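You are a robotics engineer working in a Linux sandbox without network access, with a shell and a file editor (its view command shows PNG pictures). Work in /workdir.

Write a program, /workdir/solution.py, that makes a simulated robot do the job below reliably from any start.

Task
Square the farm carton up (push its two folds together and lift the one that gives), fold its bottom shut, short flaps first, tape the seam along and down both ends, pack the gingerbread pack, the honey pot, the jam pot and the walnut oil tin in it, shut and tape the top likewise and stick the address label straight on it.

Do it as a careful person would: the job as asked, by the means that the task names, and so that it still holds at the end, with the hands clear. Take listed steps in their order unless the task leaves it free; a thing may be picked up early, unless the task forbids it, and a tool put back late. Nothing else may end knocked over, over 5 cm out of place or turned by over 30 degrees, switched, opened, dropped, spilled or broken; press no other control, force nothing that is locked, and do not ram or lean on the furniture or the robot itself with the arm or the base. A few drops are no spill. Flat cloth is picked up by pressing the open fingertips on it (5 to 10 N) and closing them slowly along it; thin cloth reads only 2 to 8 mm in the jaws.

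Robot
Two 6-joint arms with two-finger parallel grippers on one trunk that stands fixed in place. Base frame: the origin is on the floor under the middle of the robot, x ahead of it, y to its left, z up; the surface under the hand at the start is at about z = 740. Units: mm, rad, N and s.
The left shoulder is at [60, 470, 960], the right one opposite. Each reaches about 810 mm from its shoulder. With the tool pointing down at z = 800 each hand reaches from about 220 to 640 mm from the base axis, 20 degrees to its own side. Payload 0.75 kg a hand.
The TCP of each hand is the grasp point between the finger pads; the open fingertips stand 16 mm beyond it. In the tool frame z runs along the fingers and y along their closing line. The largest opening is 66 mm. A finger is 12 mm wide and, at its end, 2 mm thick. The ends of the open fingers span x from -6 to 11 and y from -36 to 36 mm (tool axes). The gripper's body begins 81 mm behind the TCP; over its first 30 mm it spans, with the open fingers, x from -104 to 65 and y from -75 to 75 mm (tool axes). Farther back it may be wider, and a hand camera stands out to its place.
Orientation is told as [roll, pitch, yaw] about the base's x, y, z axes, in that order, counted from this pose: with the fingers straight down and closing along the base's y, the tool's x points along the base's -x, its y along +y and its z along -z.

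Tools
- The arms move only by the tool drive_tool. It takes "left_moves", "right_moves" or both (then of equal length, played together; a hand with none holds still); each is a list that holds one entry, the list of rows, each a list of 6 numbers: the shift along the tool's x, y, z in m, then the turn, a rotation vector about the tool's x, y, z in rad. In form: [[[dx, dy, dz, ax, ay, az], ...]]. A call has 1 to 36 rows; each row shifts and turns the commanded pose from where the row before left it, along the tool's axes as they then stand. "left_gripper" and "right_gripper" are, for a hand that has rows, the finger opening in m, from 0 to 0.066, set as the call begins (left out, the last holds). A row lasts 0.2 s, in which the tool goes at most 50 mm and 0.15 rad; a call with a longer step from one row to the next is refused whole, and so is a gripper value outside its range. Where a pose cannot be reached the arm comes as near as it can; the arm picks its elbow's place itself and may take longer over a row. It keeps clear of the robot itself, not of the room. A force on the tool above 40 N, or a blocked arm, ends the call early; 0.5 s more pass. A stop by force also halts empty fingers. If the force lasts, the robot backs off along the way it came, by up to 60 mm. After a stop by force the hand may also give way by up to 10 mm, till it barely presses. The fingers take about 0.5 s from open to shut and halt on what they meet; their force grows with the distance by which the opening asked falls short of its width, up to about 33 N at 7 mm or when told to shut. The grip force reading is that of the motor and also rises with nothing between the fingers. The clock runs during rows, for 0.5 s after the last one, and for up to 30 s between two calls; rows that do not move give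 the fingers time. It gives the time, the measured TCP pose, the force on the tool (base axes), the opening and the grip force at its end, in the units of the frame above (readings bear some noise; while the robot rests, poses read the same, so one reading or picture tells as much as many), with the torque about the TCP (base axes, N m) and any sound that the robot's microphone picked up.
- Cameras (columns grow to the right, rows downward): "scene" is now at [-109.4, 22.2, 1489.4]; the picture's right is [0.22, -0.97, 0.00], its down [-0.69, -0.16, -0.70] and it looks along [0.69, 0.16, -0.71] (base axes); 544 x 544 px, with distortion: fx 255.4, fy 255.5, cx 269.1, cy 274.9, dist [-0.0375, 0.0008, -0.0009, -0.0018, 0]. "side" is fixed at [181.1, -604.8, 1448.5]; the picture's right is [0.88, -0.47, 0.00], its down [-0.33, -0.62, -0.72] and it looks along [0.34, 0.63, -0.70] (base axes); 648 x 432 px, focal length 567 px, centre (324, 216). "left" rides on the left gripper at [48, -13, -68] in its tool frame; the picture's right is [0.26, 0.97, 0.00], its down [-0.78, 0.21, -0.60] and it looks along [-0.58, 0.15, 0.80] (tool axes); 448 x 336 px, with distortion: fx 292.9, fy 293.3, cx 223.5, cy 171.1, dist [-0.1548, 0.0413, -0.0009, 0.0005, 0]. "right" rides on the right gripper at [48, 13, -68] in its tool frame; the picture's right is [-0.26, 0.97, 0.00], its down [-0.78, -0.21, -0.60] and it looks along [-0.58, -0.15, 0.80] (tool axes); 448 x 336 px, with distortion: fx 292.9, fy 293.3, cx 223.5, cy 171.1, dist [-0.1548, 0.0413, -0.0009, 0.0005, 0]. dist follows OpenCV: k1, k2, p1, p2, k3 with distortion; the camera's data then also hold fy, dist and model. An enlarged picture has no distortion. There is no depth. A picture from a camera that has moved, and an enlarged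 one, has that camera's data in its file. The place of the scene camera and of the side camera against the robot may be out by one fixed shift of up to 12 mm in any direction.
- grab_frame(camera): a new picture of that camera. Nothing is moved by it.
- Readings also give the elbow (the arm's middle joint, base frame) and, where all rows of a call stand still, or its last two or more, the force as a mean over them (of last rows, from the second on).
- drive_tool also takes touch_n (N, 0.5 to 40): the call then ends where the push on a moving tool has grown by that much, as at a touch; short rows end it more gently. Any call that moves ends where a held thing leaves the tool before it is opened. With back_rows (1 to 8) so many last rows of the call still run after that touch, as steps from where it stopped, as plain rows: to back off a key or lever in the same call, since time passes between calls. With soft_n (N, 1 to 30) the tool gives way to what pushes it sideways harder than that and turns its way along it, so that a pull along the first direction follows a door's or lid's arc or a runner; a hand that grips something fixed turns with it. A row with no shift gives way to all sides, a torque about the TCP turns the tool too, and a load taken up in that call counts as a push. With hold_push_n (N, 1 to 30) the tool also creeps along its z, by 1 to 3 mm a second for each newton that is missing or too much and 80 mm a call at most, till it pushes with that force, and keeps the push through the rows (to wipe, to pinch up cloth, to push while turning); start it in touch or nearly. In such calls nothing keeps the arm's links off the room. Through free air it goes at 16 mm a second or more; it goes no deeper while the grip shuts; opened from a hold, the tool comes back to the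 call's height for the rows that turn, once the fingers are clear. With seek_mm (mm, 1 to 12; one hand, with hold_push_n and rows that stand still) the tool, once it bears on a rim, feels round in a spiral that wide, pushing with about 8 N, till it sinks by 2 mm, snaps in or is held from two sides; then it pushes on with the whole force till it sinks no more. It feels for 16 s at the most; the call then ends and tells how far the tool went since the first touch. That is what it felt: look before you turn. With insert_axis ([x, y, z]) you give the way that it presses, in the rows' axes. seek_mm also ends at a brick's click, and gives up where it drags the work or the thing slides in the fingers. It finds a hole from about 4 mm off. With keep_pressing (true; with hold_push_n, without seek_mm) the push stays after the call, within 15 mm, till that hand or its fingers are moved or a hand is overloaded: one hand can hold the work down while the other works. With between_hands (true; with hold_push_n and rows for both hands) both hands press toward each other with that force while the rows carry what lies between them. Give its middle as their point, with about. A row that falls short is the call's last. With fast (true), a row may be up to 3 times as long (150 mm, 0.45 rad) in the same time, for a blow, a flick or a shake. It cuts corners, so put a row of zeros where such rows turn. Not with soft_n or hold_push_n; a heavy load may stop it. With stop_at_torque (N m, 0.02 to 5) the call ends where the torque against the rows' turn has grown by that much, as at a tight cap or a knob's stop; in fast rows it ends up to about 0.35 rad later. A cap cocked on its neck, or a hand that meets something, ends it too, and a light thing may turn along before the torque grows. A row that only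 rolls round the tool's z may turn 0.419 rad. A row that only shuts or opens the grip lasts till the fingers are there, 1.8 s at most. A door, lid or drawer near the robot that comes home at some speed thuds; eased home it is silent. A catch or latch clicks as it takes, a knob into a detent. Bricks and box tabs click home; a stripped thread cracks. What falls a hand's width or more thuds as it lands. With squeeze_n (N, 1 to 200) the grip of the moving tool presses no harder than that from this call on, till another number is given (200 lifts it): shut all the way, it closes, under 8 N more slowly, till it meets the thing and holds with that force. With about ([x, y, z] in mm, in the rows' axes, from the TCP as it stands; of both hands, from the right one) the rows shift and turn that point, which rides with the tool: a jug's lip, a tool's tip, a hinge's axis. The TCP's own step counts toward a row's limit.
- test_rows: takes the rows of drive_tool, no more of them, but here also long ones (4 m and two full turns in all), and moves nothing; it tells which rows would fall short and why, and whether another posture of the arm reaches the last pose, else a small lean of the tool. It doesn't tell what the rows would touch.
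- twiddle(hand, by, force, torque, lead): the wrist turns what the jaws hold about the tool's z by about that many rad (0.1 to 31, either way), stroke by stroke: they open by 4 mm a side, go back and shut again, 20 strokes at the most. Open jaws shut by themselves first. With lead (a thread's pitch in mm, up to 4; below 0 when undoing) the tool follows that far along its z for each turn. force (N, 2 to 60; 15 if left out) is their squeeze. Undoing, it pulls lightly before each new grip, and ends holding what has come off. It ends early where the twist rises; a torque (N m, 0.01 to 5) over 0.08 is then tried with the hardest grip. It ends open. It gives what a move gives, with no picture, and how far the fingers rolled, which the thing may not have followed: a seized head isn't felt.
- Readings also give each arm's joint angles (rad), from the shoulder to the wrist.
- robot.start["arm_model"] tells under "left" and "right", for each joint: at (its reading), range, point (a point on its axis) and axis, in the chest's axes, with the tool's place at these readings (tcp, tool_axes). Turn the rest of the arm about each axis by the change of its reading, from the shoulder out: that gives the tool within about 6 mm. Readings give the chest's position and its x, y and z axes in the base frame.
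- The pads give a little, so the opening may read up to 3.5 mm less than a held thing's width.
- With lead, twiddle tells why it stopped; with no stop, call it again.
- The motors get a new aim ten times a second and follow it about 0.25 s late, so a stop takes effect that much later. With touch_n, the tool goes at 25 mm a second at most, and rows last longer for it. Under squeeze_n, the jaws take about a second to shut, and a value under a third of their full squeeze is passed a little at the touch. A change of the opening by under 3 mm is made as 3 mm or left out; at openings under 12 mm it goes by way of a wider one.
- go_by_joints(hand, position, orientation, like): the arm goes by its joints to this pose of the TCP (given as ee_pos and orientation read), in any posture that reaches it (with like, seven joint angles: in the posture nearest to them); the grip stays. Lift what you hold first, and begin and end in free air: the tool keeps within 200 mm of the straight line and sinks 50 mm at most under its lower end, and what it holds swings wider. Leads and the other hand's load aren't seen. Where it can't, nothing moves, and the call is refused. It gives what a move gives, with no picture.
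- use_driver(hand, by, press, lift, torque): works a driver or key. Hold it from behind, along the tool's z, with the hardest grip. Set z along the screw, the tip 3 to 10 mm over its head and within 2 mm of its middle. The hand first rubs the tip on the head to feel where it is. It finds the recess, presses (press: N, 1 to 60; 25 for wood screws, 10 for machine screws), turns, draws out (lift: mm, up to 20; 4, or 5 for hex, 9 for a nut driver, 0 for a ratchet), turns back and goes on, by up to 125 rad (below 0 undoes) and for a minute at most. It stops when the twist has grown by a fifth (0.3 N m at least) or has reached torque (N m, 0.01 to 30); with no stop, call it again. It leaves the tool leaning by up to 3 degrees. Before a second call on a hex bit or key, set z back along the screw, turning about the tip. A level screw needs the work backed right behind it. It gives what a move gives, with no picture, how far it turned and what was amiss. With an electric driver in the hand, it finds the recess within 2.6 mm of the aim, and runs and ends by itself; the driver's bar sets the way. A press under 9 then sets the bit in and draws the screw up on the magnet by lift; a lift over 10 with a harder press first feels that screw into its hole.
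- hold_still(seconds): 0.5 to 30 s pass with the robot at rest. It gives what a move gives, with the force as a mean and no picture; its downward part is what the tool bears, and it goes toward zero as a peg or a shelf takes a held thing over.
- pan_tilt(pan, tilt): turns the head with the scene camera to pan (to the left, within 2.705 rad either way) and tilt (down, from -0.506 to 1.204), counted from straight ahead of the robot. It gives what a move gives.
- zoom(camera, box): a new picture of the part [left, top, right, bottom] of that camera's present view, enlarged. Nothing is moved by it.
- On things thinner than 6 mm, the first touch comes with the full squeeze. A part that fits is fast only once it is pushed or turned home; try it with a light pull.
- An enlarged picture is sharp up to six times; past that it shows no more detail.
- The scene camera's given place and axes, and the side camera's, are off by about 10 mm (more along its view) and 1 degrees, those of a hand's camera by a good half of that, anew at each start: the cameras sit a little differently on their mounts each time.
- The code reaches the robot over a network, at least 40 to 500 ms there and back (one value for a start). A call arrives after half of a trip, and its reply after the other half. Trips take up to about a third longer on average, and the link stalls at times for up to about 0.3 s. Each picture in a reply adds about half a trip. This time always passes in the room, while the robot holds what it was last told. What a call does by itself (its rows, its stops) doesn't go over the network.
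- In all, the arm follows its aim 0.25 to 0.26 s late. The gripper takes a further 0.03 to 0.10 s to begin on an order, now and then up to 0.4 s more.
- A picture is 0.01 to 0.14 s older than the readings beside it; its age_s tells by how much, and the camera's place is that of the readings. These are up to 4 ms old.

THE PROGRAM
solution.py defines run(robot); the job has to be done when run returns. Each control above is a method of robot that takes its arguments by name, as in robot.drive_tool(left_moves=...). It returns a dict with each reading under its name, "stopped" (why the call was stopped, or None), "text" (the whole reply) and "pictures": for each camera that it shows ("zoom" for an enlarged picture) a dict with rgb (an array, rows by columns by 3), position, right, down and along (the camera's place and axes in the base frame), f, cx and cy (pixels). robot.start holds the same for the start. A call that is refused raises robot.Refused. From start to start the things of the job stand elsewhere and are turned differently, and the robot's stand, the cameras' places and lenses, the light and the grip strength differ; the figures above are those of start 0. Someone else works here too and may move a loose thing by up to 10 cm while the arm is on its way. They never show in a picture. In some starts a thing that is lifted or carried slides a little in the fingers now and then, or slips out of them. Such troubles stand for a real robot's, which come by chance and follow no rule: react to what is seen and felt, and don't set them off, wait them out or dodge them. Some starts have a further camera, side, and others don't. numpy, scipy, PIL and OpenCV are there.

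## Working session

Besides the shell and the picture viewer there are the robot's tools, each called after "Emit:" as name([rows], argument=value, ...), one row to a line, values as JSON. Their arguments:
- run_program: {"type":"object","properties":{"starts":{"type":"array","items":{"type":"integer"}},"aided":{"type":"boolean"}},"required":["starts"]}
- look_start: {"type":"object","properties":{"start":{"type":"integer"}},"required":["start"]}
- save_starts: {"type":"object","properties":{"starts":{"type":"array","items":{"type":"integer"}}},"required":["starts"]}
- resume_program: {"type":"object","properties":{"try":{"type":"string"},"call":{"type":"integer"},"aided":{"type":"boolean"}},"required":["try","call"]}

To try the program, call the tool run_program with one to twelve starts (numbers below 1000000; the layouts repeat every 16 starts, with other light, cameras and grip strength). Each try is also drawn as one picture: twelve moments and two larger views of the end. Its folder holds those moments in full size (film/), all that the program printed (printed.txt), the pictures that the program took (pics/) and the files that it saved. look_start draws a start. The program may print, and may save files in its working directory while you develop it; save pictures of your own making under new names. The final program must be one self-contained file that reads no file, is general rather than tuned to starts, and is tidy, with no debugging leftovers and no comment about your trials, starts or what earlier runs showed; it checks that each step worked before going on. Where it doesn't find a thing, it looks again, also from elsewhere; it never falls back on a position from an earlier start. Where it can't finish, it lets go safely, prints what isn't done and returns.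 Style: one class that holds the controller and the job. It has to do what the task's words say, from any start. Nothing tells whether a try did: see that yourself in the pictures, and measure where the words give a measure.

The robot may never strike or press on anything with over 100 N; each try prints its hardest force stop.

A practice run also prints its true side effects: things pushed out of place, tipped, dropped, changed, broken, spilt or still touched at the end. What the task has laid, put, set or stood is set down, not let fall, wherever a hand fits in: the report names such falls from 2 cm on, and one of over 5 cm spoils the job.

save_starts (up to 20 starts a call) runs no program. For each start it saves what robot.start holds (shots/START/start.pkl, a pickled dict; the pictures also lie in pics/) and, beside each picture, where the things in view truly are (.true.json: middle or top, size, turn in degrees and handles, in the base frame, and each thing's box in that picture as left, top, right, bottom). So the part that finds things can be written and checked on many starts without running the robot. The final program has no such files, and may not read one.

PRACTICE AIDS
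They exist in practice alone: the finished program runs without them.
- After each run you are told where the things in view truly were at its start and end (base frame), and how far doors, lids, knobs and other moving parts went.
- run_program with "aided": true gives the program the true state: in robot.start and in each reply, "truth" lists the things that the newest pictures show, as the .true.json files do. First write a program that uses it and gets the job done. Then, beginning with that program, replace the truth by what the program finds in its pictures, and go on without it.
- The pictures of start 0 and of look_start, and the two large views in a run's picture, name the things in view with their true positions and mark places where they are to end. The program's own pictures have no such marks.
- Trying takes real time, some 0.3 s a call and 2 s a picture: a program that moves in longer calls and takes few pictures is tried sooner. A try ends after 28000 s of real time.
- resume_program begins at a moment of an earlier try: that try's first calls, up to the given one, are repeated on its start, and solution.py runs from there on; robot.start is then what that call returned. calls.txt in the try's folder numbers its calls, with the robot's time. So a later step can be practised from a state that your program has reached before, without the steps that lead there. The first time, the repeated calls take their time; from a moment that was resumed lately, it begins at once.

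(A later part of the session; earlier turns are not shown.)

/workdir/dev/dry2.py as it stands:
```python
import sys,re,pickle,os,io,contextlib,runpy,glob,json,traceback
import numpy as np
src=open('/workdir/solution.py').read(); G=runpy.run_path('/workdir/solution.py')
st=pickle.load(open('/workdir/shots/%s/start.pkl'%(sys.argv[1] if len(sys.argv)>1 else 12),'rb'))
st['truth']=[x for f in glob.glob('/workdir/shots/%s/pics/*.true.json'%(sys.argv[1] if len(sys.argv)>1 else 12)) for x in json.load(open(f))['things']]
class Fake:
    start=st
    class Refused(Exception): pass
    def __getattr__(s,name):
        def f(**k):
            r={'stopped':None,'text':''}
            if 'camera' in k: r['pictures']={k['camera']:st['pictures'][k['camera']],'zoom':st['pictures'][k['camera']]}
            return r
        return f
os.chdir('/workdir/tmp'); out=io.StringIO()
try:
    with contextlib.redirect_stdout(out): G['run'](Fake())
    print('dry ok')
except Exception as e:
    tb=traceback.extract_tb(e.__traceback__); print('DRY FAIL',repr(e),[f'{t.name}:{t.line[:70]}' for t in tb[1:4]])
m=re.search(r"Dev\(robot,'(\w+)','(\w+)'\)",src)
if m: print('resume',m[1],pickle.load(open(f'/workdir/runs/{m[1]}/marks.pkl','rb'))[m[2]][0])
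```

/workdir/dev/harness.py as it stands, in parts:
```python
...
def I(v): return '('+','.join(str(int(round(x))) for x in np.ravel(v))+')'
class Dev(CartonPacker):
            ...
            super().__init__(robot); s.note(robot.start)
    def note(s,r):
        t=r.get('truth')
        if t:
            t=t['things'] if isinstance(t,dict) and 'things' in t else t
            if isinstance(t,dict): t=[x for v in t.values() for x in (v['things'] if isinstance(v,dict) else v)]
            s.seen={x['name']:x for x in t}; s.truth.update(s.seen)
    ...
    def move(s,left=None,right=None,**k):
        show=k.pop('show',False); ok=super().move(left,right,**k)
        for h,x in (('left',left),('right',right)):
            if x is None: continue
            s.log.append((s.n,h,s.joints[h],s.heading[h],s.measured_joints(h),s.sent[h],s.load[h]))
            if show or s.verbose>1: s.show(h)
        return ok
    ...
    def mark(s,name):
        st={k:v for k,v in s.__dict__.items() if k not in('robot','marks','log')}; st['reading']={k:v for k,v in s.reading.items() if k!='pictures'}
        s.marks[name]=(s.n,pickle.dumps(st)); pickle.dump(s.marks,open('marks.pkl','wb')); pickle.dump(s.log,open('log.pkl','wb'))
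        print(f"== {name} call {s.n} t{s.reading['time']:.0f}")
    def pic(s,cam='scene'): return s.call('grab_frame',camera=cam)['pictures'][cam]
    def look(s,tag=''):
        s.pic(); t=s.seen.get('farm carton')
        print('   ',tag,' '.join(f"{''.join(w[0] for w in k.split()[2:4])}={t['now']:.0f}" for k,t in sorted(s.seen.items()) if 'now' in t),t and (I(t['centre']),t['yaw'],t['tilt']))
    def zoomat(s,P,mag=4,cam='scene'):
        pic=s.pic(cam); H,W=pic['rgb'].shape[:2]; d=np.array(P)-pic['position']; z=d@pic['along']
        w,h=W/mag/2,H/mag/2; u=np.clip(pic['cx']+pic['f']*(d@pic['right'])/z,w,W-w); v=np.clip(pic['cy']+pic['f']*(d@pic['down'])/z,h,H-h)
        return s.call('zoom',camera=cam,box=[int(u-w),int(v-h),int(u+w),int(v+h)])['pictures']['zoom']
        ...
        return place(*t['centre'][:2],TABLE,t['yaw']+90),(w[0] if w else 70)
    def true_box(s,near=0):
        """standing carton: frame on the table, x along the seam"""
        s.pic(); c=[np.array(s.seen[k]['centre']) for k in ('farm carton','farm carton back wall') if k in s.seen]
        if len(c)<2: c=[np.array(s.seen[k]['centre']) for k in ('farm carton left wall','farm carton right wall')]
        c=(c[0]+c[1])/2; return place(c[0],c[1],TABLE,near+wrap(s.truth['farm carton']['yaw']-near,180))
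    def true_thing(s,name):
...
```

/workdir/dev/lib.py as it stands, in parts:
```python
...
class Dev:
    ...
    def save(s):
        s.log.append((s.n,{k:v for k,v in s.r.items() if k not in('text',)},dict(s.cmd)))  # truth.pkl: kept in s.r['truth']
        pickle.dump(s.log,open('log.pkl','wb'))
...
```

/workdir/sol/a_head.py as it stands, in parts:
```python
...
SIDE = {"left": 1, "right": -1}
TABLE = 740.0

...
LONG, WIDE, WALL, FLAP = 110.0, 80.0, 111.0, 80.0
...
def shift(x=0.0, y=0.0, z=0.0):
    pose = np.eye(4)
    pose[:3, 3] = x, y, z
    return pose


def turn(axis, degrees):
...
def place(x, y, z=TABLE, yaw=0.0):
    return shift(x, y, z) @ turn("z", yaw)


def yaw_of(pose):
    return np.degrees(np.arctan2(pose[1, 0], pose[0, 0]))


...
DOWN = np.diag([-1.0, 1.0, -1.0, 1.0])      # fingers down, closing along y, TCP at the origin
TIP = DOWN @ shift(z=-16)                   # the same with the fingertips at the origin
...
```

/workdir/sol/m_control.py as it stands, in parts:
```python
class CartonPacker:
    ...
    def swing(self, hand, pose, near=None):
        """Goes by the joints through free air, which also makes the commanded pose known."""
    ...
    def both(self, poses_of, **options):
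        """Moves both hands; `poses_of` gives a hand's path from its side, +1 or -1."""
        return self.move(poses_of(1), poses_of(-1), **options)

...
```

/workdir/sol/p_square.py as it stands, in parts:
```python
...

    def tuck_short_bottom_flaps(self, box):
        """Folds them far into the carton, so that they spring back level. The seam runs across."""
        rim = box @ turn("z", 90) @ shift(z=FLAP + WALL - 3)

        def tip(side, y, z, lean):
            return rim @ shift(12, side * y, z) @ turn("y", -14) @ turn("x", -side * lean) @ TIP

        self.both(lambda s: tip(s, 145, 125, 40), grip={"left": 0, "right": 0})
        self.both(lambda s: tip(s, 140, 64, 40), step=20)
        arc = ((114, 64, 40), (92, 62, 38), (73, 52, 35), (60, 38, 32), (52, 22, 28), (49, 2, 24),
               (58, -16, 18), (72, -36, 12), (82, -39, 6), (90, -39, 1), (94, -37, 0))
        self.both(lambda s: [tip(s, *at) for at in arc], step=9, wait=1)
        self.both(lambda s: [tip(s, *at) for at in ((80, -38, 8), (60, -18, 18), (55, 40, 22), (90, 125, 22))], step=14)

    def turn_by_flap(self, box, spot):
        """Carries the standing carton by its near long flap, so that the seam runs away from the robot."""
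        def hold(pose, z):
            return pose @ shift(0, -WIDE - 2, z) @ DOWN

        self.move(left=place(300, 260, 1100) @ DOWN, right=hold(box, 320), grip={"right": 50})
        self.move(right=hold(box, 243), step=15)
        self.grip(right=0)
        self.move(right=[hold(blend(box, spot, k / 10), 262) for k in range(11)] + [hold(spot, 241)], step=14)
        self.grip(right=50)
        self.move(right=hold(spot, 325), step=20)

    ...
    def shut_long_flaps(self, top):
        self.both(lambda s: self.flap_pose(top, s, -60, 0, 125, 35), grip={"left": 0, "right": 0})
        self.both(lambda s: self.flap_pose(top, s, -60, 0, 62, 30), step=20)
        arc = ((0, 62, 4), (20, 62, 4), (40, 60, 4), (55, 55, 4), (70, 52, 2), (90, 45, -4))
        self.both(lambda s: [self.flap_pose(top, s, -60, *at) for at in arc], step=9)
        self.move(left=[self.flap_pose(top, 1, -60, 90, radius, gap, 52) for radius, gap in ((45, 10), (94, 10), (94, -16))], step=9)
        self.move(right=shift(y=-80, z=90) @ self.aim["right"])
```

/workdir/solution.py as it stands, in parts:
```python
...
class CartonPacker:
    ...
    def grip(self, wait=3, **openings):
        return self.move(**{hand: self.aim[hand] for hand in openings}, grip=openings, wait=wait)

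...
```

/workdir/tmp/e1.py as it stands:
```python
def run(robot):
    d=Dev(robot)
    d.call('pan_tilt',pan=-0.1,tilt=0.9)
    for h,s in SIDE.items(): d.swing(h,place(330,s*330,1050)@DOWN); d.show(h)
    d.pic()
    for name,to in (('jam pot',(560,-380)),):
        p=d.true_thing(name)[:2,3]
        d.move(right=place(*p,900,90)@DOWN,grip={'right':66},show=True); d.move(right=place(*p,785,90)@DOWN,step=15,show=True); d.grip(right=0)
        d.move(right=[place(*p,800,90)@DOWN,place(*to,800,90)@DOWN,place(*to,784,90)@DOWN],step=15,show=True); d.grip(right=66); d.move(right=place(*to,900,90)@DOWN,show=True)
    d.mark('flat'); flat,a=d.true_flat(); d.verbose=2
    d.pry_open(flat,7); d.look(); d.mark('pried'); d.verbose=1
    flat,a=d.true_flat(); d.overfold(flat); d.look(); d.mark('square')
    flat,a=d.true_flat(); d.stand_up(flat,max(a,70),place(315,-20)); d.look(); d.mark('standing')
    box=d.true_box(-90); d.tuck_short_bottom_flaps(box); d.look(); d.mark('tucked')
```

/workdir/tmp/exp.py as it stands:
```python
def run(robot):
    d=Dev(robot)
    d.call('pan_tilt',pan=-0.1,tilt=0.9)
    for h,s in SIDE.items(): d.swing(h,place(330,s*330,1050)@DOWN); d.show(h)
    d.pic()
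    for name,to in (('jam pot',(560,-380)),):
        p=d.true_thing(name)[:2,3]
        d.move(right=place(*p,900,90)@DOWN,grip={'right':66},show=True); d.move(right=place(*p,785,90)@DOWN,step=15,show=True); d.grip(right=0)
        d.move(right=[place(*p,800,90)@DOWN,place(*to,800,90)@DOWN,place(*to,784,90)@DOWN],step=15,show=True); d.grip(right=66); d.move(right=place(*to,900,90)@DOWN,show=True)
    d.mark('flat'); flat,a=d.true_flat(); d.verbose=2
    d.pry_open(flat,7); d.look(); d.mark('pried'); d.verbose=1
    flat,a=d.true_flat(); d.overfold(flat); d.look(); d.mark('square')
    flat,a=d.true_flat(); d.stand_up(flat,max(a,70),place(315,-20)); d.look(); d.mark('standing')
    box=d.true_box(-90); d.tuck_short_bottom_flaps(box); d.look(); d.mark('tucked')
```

View /workdir/runs/038_start12/film/10_96s.png

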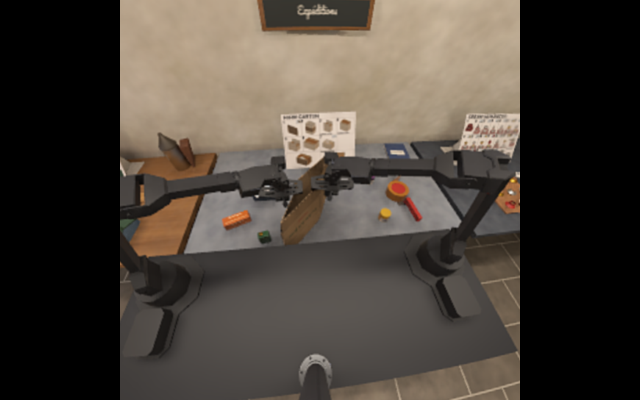

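```bash
cd /workdir && dev/b 12 <<'E'
def run(robot):
    d=Dev(robot,'038_start12','standing'); d.verbose=1
    box=d.true_box(-90) if 'farm carton back wall' in d.seen and d.n>36 else place(310,-10,TABLE,-90)
    print(I(box[:3,3]),yaw_of(box),[(k[12:],I(v['centre'])) for k,v in d.seen.items() if 'bottom flap' in k])
    rim = box @ turn("z", 90) @ shift(z=FLAP + WALL - 3)
    def tip(side, y, z, lean):
        return rim @ shift(12, side * y, z) @ turn("y", -14) @ turn("x", -side * lean) @ TIP
    d.both(lambda s: tip(s, 145, 125, 40), grip={"left": 0, "right": 0})
    d.both(lambda s: tip(s, 140, 64, 40), step=20,show=True); d.look()
    for at in ((120,64,40),(112,64,40),(104,64,40),(96,62,39),(88,60,38)):
        d.both(lambda s: tip(s,*at),step=9,show=True); d.look()
    d.zoomat(rim[:3,3],3)
E
```

```text
dry ok
resume 038_start12 37
```

Emit:
resume_program(try="038_start12", call=37, aided=true)

```text
start 12: the program ran to its end; ended at 96 s after 16 calls; force stops 1, the hardest at 47 N; side effects: fp carton left bottom is still touched; fp carton right bottom is still touched; fp carton front bottom is still touched; picture: runs/039_start12/film.png
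truly, at the start (base frame, mm): farm carton middle [400.0, -40.0, 742.0], turned -90.0 degrees; gingerbread pack middle [360.0, 322.0, 761.0], turned -69.0 degrees; farm carton inside top [350.0, -40.0, 823.0], turned -90.0 degrees; honey pot middle [310.0, -380.0, 769.0], turned -90.0 degrees; jam pot middle [384.0, -382.0, 769.0], turned -62.0 degrees; walnut oil tin middle [252.0, 181.0, 774.0], turned 102.0 degrees; address label middle [498.0, 200.0, 815.0], turned -90.0 degrees; label feeder middle [531.0, 200.0, 777.0], turned -90.0 degrees; farm carton left wall middle [400.0, -10.0, 748.0], turned to 2.0 degrees (shut 90.0, open 0.0); farm carton left bottom flap middle [308.0, -10.0, 748.0], turned to 0.0 degrees (shut 90.0, open 0.0); farm carton left top flap middle [492.0, -10.0, 748.0], turned to 0.0 degrees (shut 90.0, open 0.0); farm carton front bottom flap middle [304.0, -40.0, 742.0], turned to 0.0 degrees (shut 90.0, open 0.0); farm carton front top flap middle [496.0, -40.0, 742.0], turned to 0.0 degrees (shut 90.0, open 0.0); farm carton back bottom flap middle [304.0, -200.0, 751.0], turned to 0.0 degrees (shut 90.0, open 0.0); farm carton back wall middle [400.0, -200.0, 751.0], turned to 178.0 degrees (shut 90.0, open 0.0); farm carton back top flap middle [496.0, -200.0, 751.0], turned to 0.0 degrees (shut 90.0, open 0.0)
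truly, at the end (base frame, mm): farm carton middle [271.0, -13.0, 876.0], turned -61.0 degrees; gingerbread pack middle [360.0, 322.0, 761.0], turned -69.0 degrees; farm carton inside top [343.0, 27.0, 926.0], turned -61.0 degrees; honey pot middle [310.0, -380.0, 769.0], turned -90.0 degrees; jam pot middle [559.0, -379.0, 769.0], turned -63.0 degrees; walnut oil tin middle [252.0, 181.0, 774.0], turned 102.0 degrees; address label middle [498.0, 200.0, 815.0], turned -90.0 degrees; farm carton left bottom flap middle [299.0, 72.0, 969.0], turned to 6.8 degrees (shut 90.0, open 0.0); farm carton right bottom flap middle [406.0, -115.0, 969.0], turned to 6.3 degrees (shut 90.0, open 0.0); farm carton front bottom flap middle [270.0, -14.0, 973.0], turned to -2.5 degrees (shut 90.0, open 0.0); farm carton left wall middle [299.0, 77.0, 876.0], turned to 54.2 degrees (shut 90.0, open 0.0); farm carton back bottom flap middle [434.0, -29.0, 973.0], turned to -1.7 degrees (shut 90.0, open 0.0); farm carton right wall middle [406.0, -120.0, 876.0], turned to 54.2 degrees (shut 90.0, open 0.0); farm carton back wall middle [433.0, -30.0, 876.0], turned to 125.8 degrees (shut 90.0, open 0.0); farm carton left top flap middle [299.0, 77.0, 784.0], turned to 0.0 degrees (shut 90.0, open 0.0); farm carton right top flap middle [405.0, -120.0, 784.0], turned to -0.0 degrees (shut 90.0, open 0.0)
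truly, parts that move: farm carton left wall turns from 90 (shut) to 0 (open) degrees: 2 at the start, 2 to 132.3 on the way, 54.2 at the end; farm carton left bottom flap turns from 90 (shut) to 0 (open) degrees: 0 at the start, -1.4 to 13.3 on the way, 6.8 at the end; farm carton left top flap turns from 90 (shut) to 0 (open) degrees: 0 at the start, 0 to 0 on the way, 0 at the end; farm carton front bottom flap turns from 90 (shut) to 0 (open) degrees: 0 at the start, -2.7 to 1.1 on the way, -2.5 at the end; farm carton front top flap turns from 90 (shut) to 0 (open) degrees: 0 at the start, 0 to 0.9 on the way, 0.6 at the end; farm carton back bottom flap turns from 90 (shut) to 0 (open) degrees: 0 at the start, -1.7 to 0 on the way, -1.7 at the end; farm carton back wall turns from 90 (shut) to 0 (open) degrees: 178 at the start, 47.7 to 178 on the way, 125.8 at the end; farm carton back top flap turns from 90 (shut) to 0 (open) degrees: 0 at the start, 0 to 0.3 on the way, 0.3 at the end
(311,-18,740) -87.0 [('right bottom flap', '(317,-128,969)'), ('left bottom flap', '(305,95,969)'), ('back bottom flap', '(393,-23,973)'), ('front bottom flap', '(230,-12,973)')]
#40 l p(310,133,1010) e(-2,0,6) r(-1,-1,0) F(1,0,6) w0.0
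#40 r p(329,-168,1006) e(2,0,2) r(0,0,0) F(1,-1,4) w0.0
     bb=0 bt=0 bw=97 fb=1 lb=-1 lt=0 lw=83 rb=1 rw=83 ('(229,-12,876)', -87.0, 90)
#42 l p(312,113,1010) e(-2,0,6) r(-1,-1,0) F(-4,7,0) w0.0
#42 r p(329,-148,1007) e(2,-1,3) r(0,-1,0) F(-5,-5,-1) w0.0
     bb=0 bt=0 bw=97 fb=1 lb=-1 lt=0 lw=83 rb=1 rw=83 ('(229,-12,876)', -87.0, 90)
#44 l p(313,106,1010) e(-1,1,6) r(-1,-1,0) F(-5,8,0) w0.0
#44 r p(329,-140,1007) e(2,-1,3) r(0,0,0) F(-5,-7,-2) w0.0
     bb=0 bt=0 bw=97 fb=1 lb=2 lt=0 lw=83 rb=3 rw=83 ('(229,-12,876)', -87.0, 90)
#46 l p(314,99,1009) e(0,2,6) r(0,-1,0) F(-4,10,0) w0.0
#46 r p(330,-134,1007) e(4,-3,3) r(0,-1,0) F(-5,-9,0) w0.0
     bb=0 bt=0 bw=97 fb=1 lb=8 lt=0 lw=83 rb=8 rw=83 ('(230,-13,876)', -86.0, 90)
#48 l p(315,91,1009) e(1,3,7) r(-1,-2,0) F(-5,10,0) w0.0
#48 r p(329,-126,1006) e(4,-3,4) r(0,-1,0) F(-5,-9,1) w0.0
     bb=-1 bw=106 fb=-1 ft=1 lb=12 lt=0 lw=74 rb=11 rw=74 ('(249,-15,876)', -76.0, 90)
#50 l p(314,83,1007) e(-1,3,7) r(-1,-1,0) F(-5,9,-3) w0.0
#50 r p(329,-117,1004) e(4,-2,4) r(0,-1,0) F(-4,-7,-1) w0.0
     bb=-2 bt=0 bw=126 fb=-3 ft=1 lb=7 lt=0 lw=54 rb=6 ('(271,-13,876)', -61.0, 90)
```

```bash
cd /workdir
python3 - <<'E'
p='sol/p_square.py'; s=open(p).read()
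old=s[s.index("    def tuck_short_bottom_flaps"):s.index("    def turn_by_flap")]
new='''    def short_flap_tip(self, rim, side, x, y, z, lean):
        """Shut fingers at a short flap; `rim` lies in the middle of the opening, the seam along its y."""
        return rim @ shift(x, side * y, z) @ turn("y", -14) @ turn("x", -side * lean) @ TIP

    def crease_short_flap(self, rim, hand):
        """Folds one short flap in while the other hand holds the near long flap.

        The open tube shears at a light push, so the push acts close to the held wall.
        """
        side, holder = SIDE[hand], OTHER[hand]

        def hold(z):
            return rim @ shift(-WIDE - 2, -side * 62, z) @ turn("z", -side * 90) @ DOWN

        def tip(*at):
            return self.short_flap_tip(rim, side, *at)

        self.move(**{holder: hold(135), hand: tip(-45, 150, 125, 40)}, grip={holder: 50, hand: 0})
        self.move(**{holder: hold(58), hand: tip(-45, 140, 64, 40)}, step=15)
        self.grip(**{holder: 0})
        arc = ((-45, 114, 64, 40), (-45, 92, 62, 38), (-42, 73, 52, 35), (-30, 60, 38, 32), (-15, 52, 22, 28),
               (0, 49, 2, 26), (5, 56, -26, 22))
        self.move(**{hand: [tip(*at) for at in arc]}, step=9, wait=1)
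        self.move(**{hand: [tip(5, 50, 10, 26), tip(5, 62, 55, 30), tip(5, 130, 125, 30)]}, step=14)
        self.grip(**{holder: 50})
        self.move(**{holder: hold(135)}, step=20)

    def tuck_short_bottom_flaps(self, rim):
        """Folds them far into the carton, so that they spring back level."""
        def tips(*path):
            return lambda side: [self.short_flap_tip(rim, side, 12, *at) for at in path]

        self.both(tips((110, 125, 35)), grip={"left": 0, "right": 0})
        self.both(tips((70, 60, 32), (60, 38, 32), (52, 22, 28), (49, 2, 24), (58, -16, 18), (72, -36, 12),
                       (82, -39, 6), (90, -39, 1), (94, -37, 0)), step=9, wait=1)
        self.both(tips((80, -38, 8), (60, -18, 18), (55, 40, 22), (90, 125, 22)), step=14)

'''
open(p,'w').write(s.replace(old,new))
p='sol/a_head.py'; s=open(p).read()
open(p,'w').write(s.replace('TABLE = 740.0','OTHER = {"left": "right", "right": "left"}\nTABLE = 740.0'))
p='dev/harness.py'; s=open(p).read()
s+='''    def true_rim(s):
        b=s.true_box(-90); return b@turn('z',90)@shift(z=188)
'''
open(p,'w').write(s.replace("c=(c[0]+c[1])/2; return","if len(c)<2: return place(310,-10,TABLE,near)\n        c=(c[0]+c[1])/2; return").replace("c=[np.array(s.seen[k]['centre']) for k in ('farm carton left wall','farm carton right wall')]","c=[np.array(s.seen[k]['centre']) for k in ('farm carton left wall','farm carton right wall') if k in s.seen]"))
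E
cat > dev/b <<'E'
#!/bin/bash
# build solution.py = sol parts + harness + experiment from stdin, then dry-run
cat > /workdir/tmp/exp.py; cat /workdir/sol/[a-y]_*.py /workdir/dev/harness.py /workdir/tmp/exp.py > /workdir/solution.py; python3 /workdir/dev/dry2.py $1
E
python3 - <<'E'
p='/workdir/dev/harness.py'; s=open(p).read()
s=s.replace("    def note(s,r):\n","    def note(s,r):\n        if r.get('dry'): return\n")
open(p,'w').write(s)
p='/workdir/dev/dry2.py'; s=open(p).read()
s=s.replace("r={'stopped':None,'text':''}","r={'stopped':None,'text':'','dry':1}")
open(p,'w').write(s)
E
dev/b 12 <<'E'
def run(robot):
    d=Dev(robot,'038_start12','standing'); d.verbose=1
    rim=d.true_rim(); print(I(rim[:3,3]),yaw_of(rim))
    t=d.seen['farm carton']; front=place(*t['centre'][:2],928,t['yaw']+90)@shift(WIDE+2)
    d.verbose=2; d.crease_short_flap(front@shift(y=-6),'right'); d.look(); d.mark('crease1'); d.verbose=1
    d.crease_short_flap(d.true_rim(),'left'); d.look(); d.mark('crease2')
    d.tuck_short_bottom_flaps(d.true_rim()); d.look(); d.mark('tucked')
    d.turn_by_flap(d.true_box(-90),place(345,-55)); d.look(); d.mark('turned')
    d.shut_long_flaps(d.true_box(0)@shift(z=191)); d.look(); d.mark('shut')
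E
```

```text
DRY FAIL Failed("the left hand can't reach [ 387.  123. 1079.]") ["run:d.shut_long_flaps(d.true_box(0)@shift(z=191)); d.look(); d.mark('shut'", 'shut_long_flaps:self.both(lambda s: self.flap_pose(top, s, -60, 0, 125, 35), grip={"le', 'both:return self.move(poses_of(1), poses_of(-1), **options)']
resume 038_start12 37
```

```bash
cd /workdir && python3 - <<'E'
p='/workdir/dev/harness.py'; s=open(p).read()
s=s.replace("        if r.get('dry'): return\n","        s.dry=r.get('dry')\n        if s.dry: return\n")
s=s.replace("def true_box(s,near=0):","def true_box(s,near=0,at=(345,-55)):").replace("s.pic(); c=[np.array(s.seen[k]['centre']) for k in ('farm carton','farm carton back wall') if k in s.seen]","s.pic()\n        if s.dry: return place(*(at if near==0 else (312,-18)),TABLE,near)\n        c=[np.array(s.seen[k]['centre']) for k in ('farm carton','farm carton back wall') if k in s.seen]")
open(p,'w').write(s)
E
cp tmp/exp.py tmp/e1.py; dev/b 12 < tmp/e1.py
```

```text
dry ok
resume 038_start12 37
```

Emit:
resume_program(try="038_start12", call=37, aided=true)

```text
start 12: the program ran to its end; ended at 167 s after 38 calls; force stops 3, the hardest at 46 N; side effects: fp carton back bottom is still touched; picture: runs/040_start12/film.png
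truly, at the start (base frame, mm): farm carton middle [400.0, -40.0, 742.0], turned -90.0 degrees; gingerbread pack middle [360.0, 322.0, 761.0], turned -69.0 degrees; farm carton inside top [350.0, -40.0, 823.0], turned -90.0 degrees; honey pot middle [310.0, -380.0, 769.0], turned -90.0 degrees; jam pot middle [384.0, -382.0, 769.0], turned -62.0 degrees; walnut oil tin middle [252.0, 181.0, 774.0], turned 102.0 degrees; address label middle [498.0, 200.0, 815.0], turned -90.0 degrees; label feeder middle [531.0, 200.0, 777.0], turned -90.0 degrees; farm carton left wall middle [400.0, -10.0, 748.0], turned to 2.0 degrees (shut 90.0, open 0.0); farm carton left bottom flap middle [308.0, -10.0, 748.0], turned to 0.0 degrees (shut 90.0, open 0.0); farm carton left top flap middle [492.0, -10.0, 748.0], turned to 0.0 degrees (shut 90.0, open 0.0); farm carton front bottom flap middle [304.0, -40.0, 742.0], turned to 0.0 degrees (shut 90.0, open 0.0); farm carton front top flap middle [496.0, -40.0, 742.0], turned to 0.0 degrees (shut 90.0, open 0.0); farm carton back bottom flap middle [304.0, -200.0, 751.0], turned to 0.0 degrees (shut 90.0, open 0.0); farm carton back wall middle [400.0, -200.0, 751.0], turned to 178.0 degrees (shut 90.0, open 0.0); farm carton back top flap middle [496.0, -200.0, 751.0], turned to 0.0 degrees (shut 90.0, open 0.0)
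truly, at the end (base frame, mm): farm carton middle [372.0, -150.0, 876.0], turned -3.0 degrees; gingerbread pack middle [360.0, 322.0, 761.0], turned -69.0 degrees; farm carton inside top [377.0, -68.0, 926.0], turned -3.0 degrees; honey pot middle [310.0, -380.0, 769.0], turned -90.0 degrees; jam pot middle [559.0, -379.0, 769.0], turned -63.0 degrees; walnut oil tin middle [252.0, 181.0, 774.0], turned 102.0 degrees; address label middle [498.0, 200.0, 815.0], turned -90.0 degrees; farm carton back bottom flap middle [387.0, 12.0, 973.0], turned to 1.7 degrees (shut 90.0, open 0.0); farm carton left bottom flap middle [308.0, -66.0, 935.0], turned to 80.8 degrees (shut 90.0, open 0.0); farm carton back wall middle [387.0, 13.0, 876.0], turned to 92.2 degrees (shut 90.0, open 0.0); farm carton left wall middle [268.0, -62.0, 876.0], turned to 87.8 degrees (shut 90.0, open 0.0); farm carton front bottom flap middle [372.0, -149.0, 973.0], turned to 1.4 degrees (shut 90.0, open 0.0); farm carton right bottom flap middle [475.0, -74.0, 965.0], turned to 24.2 degrees (shut 90.0, open 0.0); farm carton back top flap middle [387.0, 13.0, 780.0], turned to -0.5 degrees (shut 90.0, open 0.0); farm carton right wall middle [491.0, -75.0, 876.0], turned to 87.8 degrees (shut 90.0, open 0.0); farm carton left top flap middle [268.0, -62.0, 784.0], turned to 0.0 degrees (shut 90.0, open 0.0)
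truly, parts that move: farm carton left wall turns from 90 (shut) to 0 (open) degrees: 2 at the start, 2 to 129.4 on the way, 87.8 at the end; farm carton left bottom flap turns from 90 (shut) to 0 (open) degrees: 0 at the start, -1.4 to 146.7 on the way, 80.8 at the end; farm carton left top flap turns from 90 (shut) to 0 (open) degrees: 0 at the start, 0 to 0 on the way, 0 at the end; farm carton front bottom flap turns from 90 (shut) to 0 (open) degrees: 0 at the start, -7.2 to 3.4 on the way, 1.4 at the end; farm carton front top flap turns from 90 (shut) to 0 (open) degrees: 0 at the start, -2.8 to 1.2 on the way, 0.9 at the end; farm carton back bottom flap turns from 90 (shut) to 0 (open) degrees: 0 at the start, -2.1 to 1.8 on the way, 1.7 at the end; farm carton back wall turns from 90 (shut) to 0 (open) degrees: 178 at the start, 50.6 to 178 on the way, 92.2 at the end; farm carton back top flap turns from 90 (shut) to 0 (open) degrees: 0 at the start, -1.3 to 0.4 on the way, -0.5 at the end
(311,-18,928) 3.0000000000000044
#39 l p(224,46,1069) e(-2,2,6) r(-1,-2,0) F(-4,13,-7) w49.8
#39 r p(274,-178,1068) e(3,-1,3) r(0,0,0) F(6,5,3) w0.0
#40 l p(224,43,991) e(-2,-1,5) r(-1,-2,0) F(1,-3,6) w49.8
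#40 r p(273,-166,1005) e(2,0,1) r(0,0,0) F(1,-1,4) w0.0
#41 l p(224,43,990) e(-2,-1,4) r(-1,-2,0) F(-1,4,4) w2.4
#42 r p(327,-76,938) e(12,0,22) r(2,-2,-1) F(5,-7,19) w0.0
#43 r p(322,-152,1070) e(2,0,4) r(0,0,0) F(0,2,-6) w0.0
#44 l p(225,44,988) e(-1,0,2) r(0,-2,0) F(1,0,3) w49.6
#45 l p(224,46,1067) e(-2,2,4) r(-1,-2,0) F(-3,12,-6) w49.6
     bb=0 bw=96 fb=-1 ft=-0 lb=-1 lw=84 rb=3 rt=-0 rw=84 ('(242,-10,876)', -90.0, 90)
== crease1 call 46 t105
     bb=0 bw=94 fb=-1 ft=-0 lb=48 lt=0 lw=86 rb=3 rw=86 ('(255,-13,876)', -95.0, 90)
== crease2 call 55 t126
  #59 STOPPED stopped in row 2 (right hand): the force on the tool passed its limit at 43 N (the readings are from after the
     bb=-1 bt=-1 bw=92 fb=-1 lb=97 lt=0 lw=88 rb=32 rw=88 ('(240,-53,876)', -95.0, 90)
== tucked call 60 t139
     bb=-1 bw=92 fb=-0 ft=1 lb=81 lt=0 lw=88 rb=24 rw=88 ('(354,-137,876)', -3.0, 90)
== turned call 68 t156
  #72 STOPPED stopped in row 7 (left hand): the force on the tool passed its limit at 46 N (the readings are from after the 
  #73 STOPPED stopped in row 7 (left hand): the force on the tool passed its limit at 46 N (the readings are from after the 
     bb=2 bt=-0 bw=92 fb=1 lb=81 lt=0 lw=88 rb=24 rw=88 ('(372,-150,876)', -3.0, 90)
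== shut call 75 t166
```

```bash
cd /workdir && ls runs/040_start12/film; python3 - <<'E'
from PIL import Image
import glob
fs=sorted(glob.glob('runs/040_start12/film/*.png'))
ims=[Image.open(f).crop((240,90,400,260)).resize((400,425),Image.LANCZOS) for f in fs[6:10]]
M=Image.new('RGB',(1600,425))
for i,m in enumerate(ims): M.paste(m,(i*400,0))
M.save('tmp/m.png')
E
sed -n 38,46p runs/040_start12/calls.txt
```

```text
00_85s.png
01_85s.png
02_99s.png
03_105s.png
04_112s.png
05_126s.png
06_127s.png
07_139s.png
08_147s.png
09_156s.png
10_166s.png
11_167s.png
38 85.1 s grab_frame
39 89.3 s drive_tool
40 91.4 s drive_tool
41 93.3 s drive_tool
42 98.6 s drive_tool
43 102.1 s drive_tool
44 103.8 s drive_tool
45 105.3 s drive_tool
46 105.4 s grab_frame
```

View /workdir/tmp/m.png

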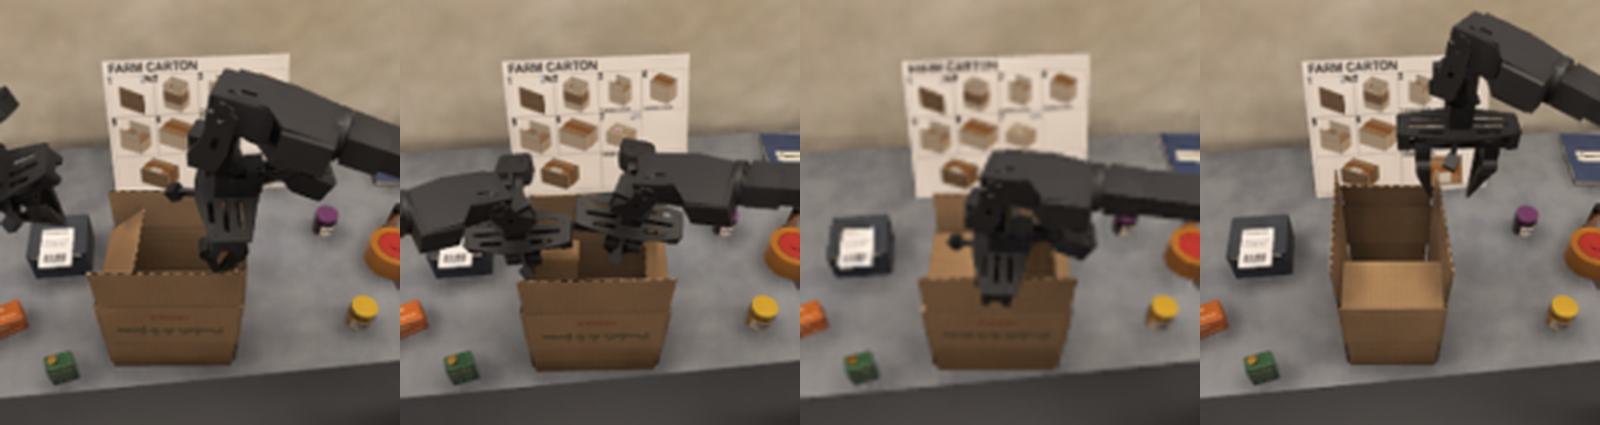

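```bash
cd /workdir && dev/b 12 <<'E'
def run(robot):
    d=Dev(robot,'040_start12','standing'); d.verbose=1
    rim=d.true_rim()
    hold=lambda z: rim @ shift(-WIDE - 2, 62, z) @ turn("z", 90) @ DOWN
    tip=lambda *at: d.short_flap_tip(rim,-1,*at)
    d.swing('left',hold(145)); d.swing('right',tip(-45,160,125,40)); d.grip(left=50,right=0)
    d.move(hold(58),tip(-45,140,64,40),step=15,show=True); d.grip(left=0); d.look()
    for at in ((-45, 114, 64, 40), (-45,103,63,39),(-45, 92, 62, 38), (-42, 73, 52, 35), (-30, 60, 38, 32), (-15, 52, 22, 28),(0, 49, 2, 26)):
        d.move(right=tip(*at),step=9,show=True); d.look()
    d.zoomat(rim[:3,3],3)
E
```

```text
dry ok
resume 040_start12 37
```

Emit:
resume_program(try="040_start12", call=37, aided=true)

```text
start 12: the program ran to its end; ended at 107 s after 23 calls; force stops 0; side effects: fp carton right bottom is still touched; fp carton front bottom is still touched; picture: runs/041_start12/film.png
truly, at the start (base frame, mm): farm carton middle [400.0, -40.0, 742.0], turned -90.0 degrees; gingerbread pack middle [360.0, 322.0, 761.0], turned -69.0 degrees; farm carton inside top [350.0, -40.0, 823.0], turned -90.0 degrees; honey pot middle [310.0, -380.0, 769.0], turned -90.0 degrees; jam pot middle [384.0, -382.0, 769.0], turned -62.0 degrees; walnut oil tin middle [252.0, 181.0, 774.0], turned 102.0 degrees; address label middle [498.0, 200.0, 815.0], turned -90.0 degrees; label feeder middle [531.0, 200.0, 777.0], turned -90.0 degrees; farm carton left wall middle [400.0, -10.0, 748.0], turned to 2.0 degrees (shut 90.0, open 0.0); farm carton left bottom flap middle [308.0, -10.0, 748.0], turned to 0.0 degrees (shut 90.0, open 0.0); farm carton left top flap middle [492.0, -10.0, 748.0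], turned to 0.0 degrees (shut 90.0, open 0.0); farm carton front bottom flap middle [304.0, -40.0, 742.0], turned to 0.0 degrees (shut 90.0, open 0.0); farm carton front top flap middle [496.0, -40.0, 742.0], turned to 0.0 degrees (shut 90.0, open 0.0); farm carton back bottom flap middle [304.0, -200.0, 751.0], turned to 0.0 degrees (shut 90.0, open 0.0); farm carton back wall middle [400.0, -200.0, 751.0], turned to 178.0 degrees (shut 90.0, open 0.0); farm carton back top flap middle [496.0, -200.0, 751.0], turned to 0.0 degrees (shut 90.0, open 0.0)
truly, at the end (base frame, mm): farm carton middle [244.0, -6.0, 876.0], turned -81.0 degrees; gingerbread pack middle [360.0, 322.0, 761.0], turned -69.0 degrees; farm carton inside top [324.0, 7.0, 926.0], turned -81.0 degrees; honey pot middle [310.0, -380.0, 769.0], turned -90.0 degrees; jam pot middle [559.0, -379.0, 769.0], turned -63.0 degrees; walnut oil tin middle [252.0, 181.0, 774.0], turned 102.0 degrees; address label middle [498.0, 200.0, 815.0], turned -90.0 degrees; farm carton right bottom flap middle [334.0, -61.0, 930.0], turned to 87.2 degrees (shut 90.0, open 0.0); farm carton front bottom flap middle [241.0, -6.0, 972.0], turned to -3.1 degrees (shut 90.0, open 0.0); farm carton right wall middle [342.0, -100.0, 876.0], turned to 91.8 degrees (shut 90.0, open 0.0); farm carton left bottom flap middle [306.0, 121.0, 969.0], turned to -1.3 degrees (shut 90.0, open 0.0); farm carton back bottom flap middle [404.0, 26.0, 973.0], turned to 0.0 degrees (shut 90.0, open 0.0); farm carton left wall middle [306.0, 120.0, 876.0], turned to 91.8 degrees (shut 90.0, open 0.0); farm carton back wall middle [404.0, 26.0, 876.0], turned to 88.2 degrees (shut 90.0, open 0.0); farm carton right top flap middle [342.0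, -100.0, 784.0], turned to -0.0 degrees (shut 90.0, open 0.0); farm carton front top flap middle [239.0, -7.0, 780.0], turned to -7.1 degrees (shut 90.0, open 0.0)
truly, parts that move: farm carton left wall turns from 90 (shut) to 0 (open) degrees: 2 at the start, 2 to 104.7 on the way, 91.8 at the end; farm carton left bottom flap turns from 90 (shut) to 0 (open) degrees: 0 at the start, -1.4 to 0 on the way, -1.3 at the end; farm carton left top flap turns from 90 (shut) to 0 (open) degrees: 0 at the start, 0 to 0 on the way, 0 at the end; farm carton front bottom flap turns from 90 (shut) to 0 (open) degrees: 0 at the start, -6.1 to 1.1 on the way, -3.1 at the end; farm carton front top flap turns from 90 (shut) to 0 (open) degrees: 0 at the start, -7.2 to 0.9 on the way, -7.1 at the end; farm carton back bottom flap turns from 90 (shut) to 0 (open) degrees: 0 at the start, 0 to 0 on the way, 0 at the end; farm carton back wall turns from 90 (shut) to 0 (open) degrees: 178 at the start, 75.3 to 178 on the way, 88.2 at the end; farm carton back top flap turns from 90 (shut) to 0 (open) degrees: 0 at the start, 0 to 0 on the way, 0 at the end
#42 l p(226,40,986) e(0,0,0) r(0,0,0) F(2,-3,5) w49.8
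#42 r p(270,-170,1002) e(0,0,-2) r(0,0,0) F(1,-1,4) w0.0
     bb=0 bw=99 fb=-1 ft=1 lb=-1 lw=81 rb=1 rt=-0 rw=81 ('(232,-12,876)', -89.0, 89)
#45 r p(270,-144,1004) e(1,0,0) r(0,0,0) F(-3,-6,-1) w0.0
     bb=0 bw=99 fb=-1 ft=1 lb=-1 lw=81 rb=1 rt=-0 rw=81 ('(233,-12,876)', -89.0, 89)
#47 r p(270,-134,1002) e(1,-1,-1) r(0,0,0) F(-3,-7,0) w0.0
     bb=0 bw=95 fb=-1 ft=1 lb=-1 lw=85 rb=5 rt=-0 rw=85 ('(233,-12,876)', -89.0, 89)
#49 r p(271,-123,1002) e(2,-1,-1) r(0,0,0) F(-4,-10,-1) w0.0
     bb=0 bw=87 fb=-1 ft=1 lb=-1 lw=93 rb=10 rt=-0 rw=93 ('(233,-12,876)', -88.0, 90)
#51 r p(276,-106,995) e(5,-4,2) r(0,-1,0) F(-2,-16,2) w0.0
     bb=0 bw=75 fb=-3 ft=1 lb=-1 lw=105 rb=20 rt=-0 rw=105 ('(235,-11,876)', -88.0, 90)
#53 r p(286,-92,987) e(4,-4,8) r(0,-1,-1) F(-5,-18,8) w0.0
     bb=0 bw=77 fb=-6 ft=-3 lb=-1 lw=103 rb=34 rt=-0 rw=103 ('(240,-8,876)', -87.0, 90)
#55 r p(299,-78,977) e(3,-1,14) r(1,-1,0) F(-6,-14,10) w0.0
     bb=0 bw=82 fb=-6 ft=-6 lb=-1 lw=98 rb=49 rt=-0 rw=98 ('(244,-6,876)', -83.0, 90)
#57 r p(308,-70,950) e(-2,3,6) r(1,0,0) F(-7,-6,5) w0.0
     bb=0 bw=88 fb=-3 ft=-7 lb=-1 lw=92 rb=86 rt=-0 rw=92 ('(244,-6,876)', -81.0, 90)
```

```bash
cd /workdir && python3 - <<'E'
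p='sol/p_square.py'; s=open(p).read()
old=s[s.index("    def short_flap_tip"):s.index("    def turn_by_flap")]
new='''    def short_flap_tip(self, rim, side, x, pitch, y, z, lean):
        """Shut fingers at a short flap; `rim` lies in the middle of the opening, the seam along its y."""
        return rim @ shift(x, side * y, z) @ turn("y", pitch) @ turn("x", -side * lean) @ TIP

    def crease_short_flap(self, rim, hand):
        """Folds one short flap in while the other hand holds the near long flap.

        The open tube shears at a light push, so the push acts close to the held wall.
        """
        side, holder = SIDE[hand], OTHER[hand]

        def hold(z):
            return rim @ shift(-WIDE - 2, -side * 62, z) @ turn("z", -side * 90) @ DOWN

        def tips(*path):
            return [self.short_flap_tip(rim, side, -61, 19, *at) for at in path]

        self.move(**{holder: hold(135), hand: tips((150, 125, 40))}, grip={holder: 50, hand: 0})
        self.move(**{holder: hold(58), hand: tips((140, 68, 40))}, step=15)
        self.grip(**{holder: 0})
        self.move(**{hand: tips((114, 68, 40), (90, 66, 38), (70, 55, 35), (56, 40, 32), (47, 23, 28), (44, 2, 26),
                                (47, -16, 24), (54, -31, 22))}, step=9, wait=1)
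        self.move(**{hand: tips((46, 10, 26), (60, 58, 30), (130, 125, 30))}, step=14)
        self.grip(**{holder: 50})
        self.move(**{holder: hold(135)}, step=20)

    def tuck_short_bottom_flaps(self, rim):
        """Folds them far into the carton, so that they spring back level."""
        def tips(*path):
            return lambda side: [self.short_flap_tip(rim, side, 12, -14, *at) for at in path]

        self.both(tips((110, 125, 35)), grip={"left": 0, "right": 0})
        self.both(tips((74, 62, 32), (60, 38, 32), (52, 22, 28), (49, 2, 24), (58, -16, 18), (72, -36, 12),
                       (82, -39, 6), (90, -39, 1), (94, -37, 0)), step=9, wait=1)
        self.both(tips((80, -38, 8), (60, -18, 18), (55, 40, 22), (90, 125, 22)), step=14)

'''
open(p,'w').write(s.replace(old,new))
E
dev/b 12 <<'E'
def run(robot):
    d=Dev(robot,'041_start12','standing') if 0 else Dev(robot,'040_start12','standing'); d.verbose=1
    for h,s in SIDE.items(): d.swing(h,place(300,s*200,1080)@DOWN)
    rim=d.true_rim(); d.verbose=2
    d.crease_short_flap(rim@shift(2),'right'); d.look(); d.mark('crease1')
    d.crease_short_flap(d.true_rim(),'left'); d.look(); d.mark('crease2')
    d.tuck_short_bottom_flaps(d.true_rim()); d.look(); d.mark('tucked'); d.verbose=1
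    d.turn_by_flap(d.true_box(-90),place(345,-55)); d.look(); d.mark('turned')
    d.shut_long_flaps(d.true_box(0)@shift(z=191)); d.look(); d.mark('shut')
E
sed -i 's/\[ "\$1"/[ "$1"/' dev/b; python3 - <<'E'
p='/workdir/dev/dry2.py'; s=open(p).read()
print(s[-260:])
E
```

```text
dry ok
    tb=traceback.extract_tb(e.__traceback__); print('DRY FAIL',repr(e),[f'{t.name}:{t.line[:70]}' for t in tb[1:4]])
m=re.search(r"Dev\(robot,'(\w+)','(\w+)'\)",src)
if m: print('resume',m[1],pickle.load(open(f'/workdir/runs/{m[1]}/marks.pkl','rb'))[m[2]][0])
Traceback (most recent call last):
  File "/workdir/dev/dry2.py", line 22, in <module>
    if m: print('resume',m[1],pickle.load(open(f'/workdir/runs/{m[1]}/marks.pkl','rb'))[m[2]][0])
                                          ~~~~^^^^^^^^^^^^^^^^^^^^^^^^^^^^^^^^^^^^^^^^
FileNotFoundError: [Errno 2] No such file or directory: '/workdir/runs/041_start12/marks.pkl'
```

Emit:
resume_program(try="040_start12", call=37, aided=true)

```text
start 12: the program ran to its end; ended at 167 s after 40 calls; force stops 4, the hardest at 47 N; side effects: fp carton back bottom is still touched; picture: runs/042_start12/film.png
truly, at the start (base frame, mm): farm carton middle [400.0, -40.0, 742.0], turned -90.0 degrees; gingerbread pack middle [360.0, 322.0, 761.0], turned -69.0 degrees; farm carton inside top [350.0, -40.0, 823.0], turned -90.0 degrees; honey pot middle [310.0, -380.0, 769.0], turned -90.0 degrees; jam pot middle [384.0, -382.0, 769.0], turned -62.0 degrees; walnut oil tin middle [252.0, 181.0, 774.0], turned 102.0 degrees; address label middle [498.0, 200.0, 815.0], turned -90.0 degrees; label feeder middle [531.0, 200.0, 777.0], turned -90.0 degrees; farm carton left wall middle [400.0, -10.0, 748.0], turned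 to 2.0 degrees (shut 90.0, open 0.0); farm carton left bottom flap middle [308.0, -10.0, 748.0], turned to 0.0 degrees (shut 90.0, open 0.0); farm carton left top flap middle [492.0, -10.0, 748.0], turned to 0.0 degrees (shut 90.0, open 0.0); farm carton front bottom flap middle [304.0, -40.0, 742.0], turned to 0.0 degrees (shut 90.0, open 0.0); farm carton front top flap middle [496.0, -40.0, 742.0], turned to 0.0 degrees (shut 90.0, open 0.0); farm carton back bottom flap middle [304.0, -200.0, 751.0], turned to 0.0 degrees (shut 90.0, open 0.0); farm carton back wall middle [400.0, -200.0, 751.0], turned to 178.0 degrees (shut 90.0, open 0.0); farm carton back top flap middle [496.0, -200.0, 751.0], turned to 0.0 degrees (shut 90.0, open 0.0)
truly, at the end (base frame, mm): farm carton middle [375.0, -150.0, 876.0], turned -4.0 degrees; gingerbread pack middle [360.0, 322.0, 761.0], turned -69.0 degrees; farm carton inside top [380.0, -69.0, 926.0], turned -4.0 degrees; honey pot middle [310.0, -380.0, 769.0], turned -90.0 degrees; jam pot middle [559.0, -379.0, 769.0], turned -63.0 degrees; walnut oil tin middle [252.0, 181.0, 774.0], turned 102.0 degrees; address label middle [498.0, 200.0, 815.0], turned -90.0 degrees; farm carton back bottom flap middle [391.0, 11.0, 973.0], turned to 1.5 degrees (shut 90.0, open 0.0); farm carton left bottom flap middle [271.0, -62.0, 969.0], turned to -0.0 degrees (shut 90.0, open 0.0); farm carton back wall middle [391.0, 12.0, 876.0], turned to 92.0 degrees (shut 90.0, open 0.0); farm carton left wall middle [271.0, -62.0, 876.0], turned to 88.0 degrees (shut 90.0, open 0.0); farm carton front bottom flap middle [375.0, -150.0, 973.0], turned to 1.4 degrees (shut 90.0, open 0.0); farm carton right bottom flap middle [458.0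, -73.0, 947.0], turned to 62.7 degrees (shut 90.0, open 0.0); farm carton back top flap middle [391.0, 13.0, 780.0], turned to -0.3 degrees (shut 90.0, open 0.0); farm carton left top flap middle [271.0, -62.0, 784.0], turned to 0.0 degrees (shut 90.0, open 0.0); farm carton right wall middle [494.0, -76.0, 876.0], turned to 88.0 degrees (shut 90.0, open 0.0)
truly, parts that move: farm carton left wall turns from 90 (shut) to 0 (open) degrees: 2 at the start, 2 to 90.9 on the way, 88 at the end; farm carton left bottom flap turns from 90 (shut) to 0 (open) degrees: 0 at the start, -4.9 to 6.9 on the way, -0 at the end; farm carton left top flap turns from 90 (shut) to 0 (open) degrees: 0 at the start, 0 to 0 on the way, 0 at the end; farm carton front bottom flap turns from 90 (shut) to 0 (open) degrees: 0 at the start, -2.4 to 7.9 on the way, 1.4 at the end; farm carton front top flap turns from 90 (shut) to 0 (open) degrees: 0 at the start, -10.6 to 0.9 on the way, 0.2 at the end; farm carton back bottom flap turns from 90 (shut) to 0 (open) degrees: 0 at the start, -6.2 to 2.8 on the way, 1.5 at the end; farm carton back wall turns from 90 (shut) to 0 (open) degrees: 178 at the start, 89.1 to 178 on the way, 92 at the end; farm carton back top flap turns from 90 (shut) to 0 (open) degrees: 0 at the start, -0.5 to 1.1 on the way, -0.3 at the end
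#41 l p(228,40,1063) e(0,0,0) r(0,0,0) F(-4,12,-7) w49.8
#41 r p(266,-181,1064) e(1,-1,-1) r(0,0,0) F(7,5,3) w0.0
#42 l p(228,39,988) e(0,-1,2) r(0,-1,0) F(1,-2,5) w49.8
#42 r p(264,-171,1006) e(0,0,-2) r(0,0,0) F(2,-1,4) w0.0
#43 l p(227,39,987) e(-1,-1,1) r(0,0,0) F(1,1,6) w2.4
#44 r p(260,-72,928) e(0,8,17) r(2,-1,-1) F(-1,4,24) w0.0
#45 r p(265,-160,1066) e(2,-1,0) r(-1,0,0) F(0,2,-4) w0.0
#46 l p(227,39,987) e(-1,-1,1) r(0,0,0) F(0,-2,4) w49.6
#47 l p(227,40,1062) e(-1,0,-1) r(0,0,0) F(-5,13,-7) w49.6
     bb=-1 bw=93 fb=-1 ft=0 lb=-1 lw=87 rb=61 rt=-0 rw=87 ('(235,-12,876)', -89.0, 90)
== crease1 call 48 t108
#50 l p(258,145,1064) e(1,1,-1) r(0,0,0) F(0,-1,3) w0.0
#50 r p(237,-79,1064) e(1,0,1) r(0,0,0) F(-4,-10,-6) w50.0
#51 l p(256,134,1007) e(-1,0,-1) r(0,0,0) F(1,0,4) w0.0
#51 r p(237,-78,986) e(1,0,0) r(0,0,0) F(0,1,3) w50.0
#52 r p(236,-78,983) e(0,0,-3) r(0,0,0) F(-3,-6,0) w2.4
  #53 STOPPED stopped in row 9 (left hand): the force on the tool passed its limit at 40 N (the readings are from after the 
#53 l p(275,89,1006) e(0,0,0) r(0,0,0) F(5,-4,3) w0.0
  #54 STOPPED stopped in row 5 (left hand): the force on the tool passed its limit at 42 N (the readings are from after the 
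#54 l p(283,77,1006) e(0,0,0) r(0,0,0) F(6,-6,7) w0.0
#55 r p(253,-99,982) e(-1,2,0) r(1,0,0) F(2,3,-2) w50.4
#56 r p(233,-77,1073) e(-3,1,10) r(2,0,0) F(-1,-5,-5) w50.4
     bb=-2 bw=94 fb=-2 ft=-7 lb=7 lt=0 lw=86 rb=57 rw=86 ('(264,-37,876)', -94.0, 90)
== crease2 call 57 t124
#59 l p(362,74,1076) e(0,4,11) r(-1,-1,0) F(-1,-1,-5) w0.0
#59 r p(345,-168,1072) e(-1,0,6) r(2,0,0) F(8,5,4) w0.0
#60 l p(364,42,943) e(4,-4,37) r(-3,-3,-1) F(-3,7,12) w0.0
#60 r p(343,-120,937) e(-3,23,31) r(6,-2,1) F(-1,8,10) w0.0
#61 l p(357,49,1078) e(-3,2,11) r(-1,0,0) F(-1,0,-6) w0.0
#61 r p(345,-143,1075) e(-2,1,8) r(2,0,0) F(0,2,-6) w0.0
     bb=-2 bw=93 fb=-0 lb=-0 lt=0 lw=87 rb=63 rt=-0 rw=87 ('(312,-27,876)', -94.0, 90)
== tucked call 62 t139
     bb=-1 bw=93 fb=-1 ft=0 lb=-0 lt=0 lw=87 rb=62 rw=87 ('(352,-135,876)', -3.0, 90)
== turned call 70 t157
  #74 STOPPED stopped in row 8 (left hand): the force on the tool passed its limit at 47 N (the readings are from after the 
  #75 STOPPED stopped in row 7 (left hand): the force on the tool passed its limit at 46 N (the readings are from after the 
     bb=2 bt=-0 bw=92 fb=1 lb=-0 lt=0 lw=88 rb=63 rw=88 ('(375,-150,876)', -4.0, 90)
== shut call 77 t167
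```

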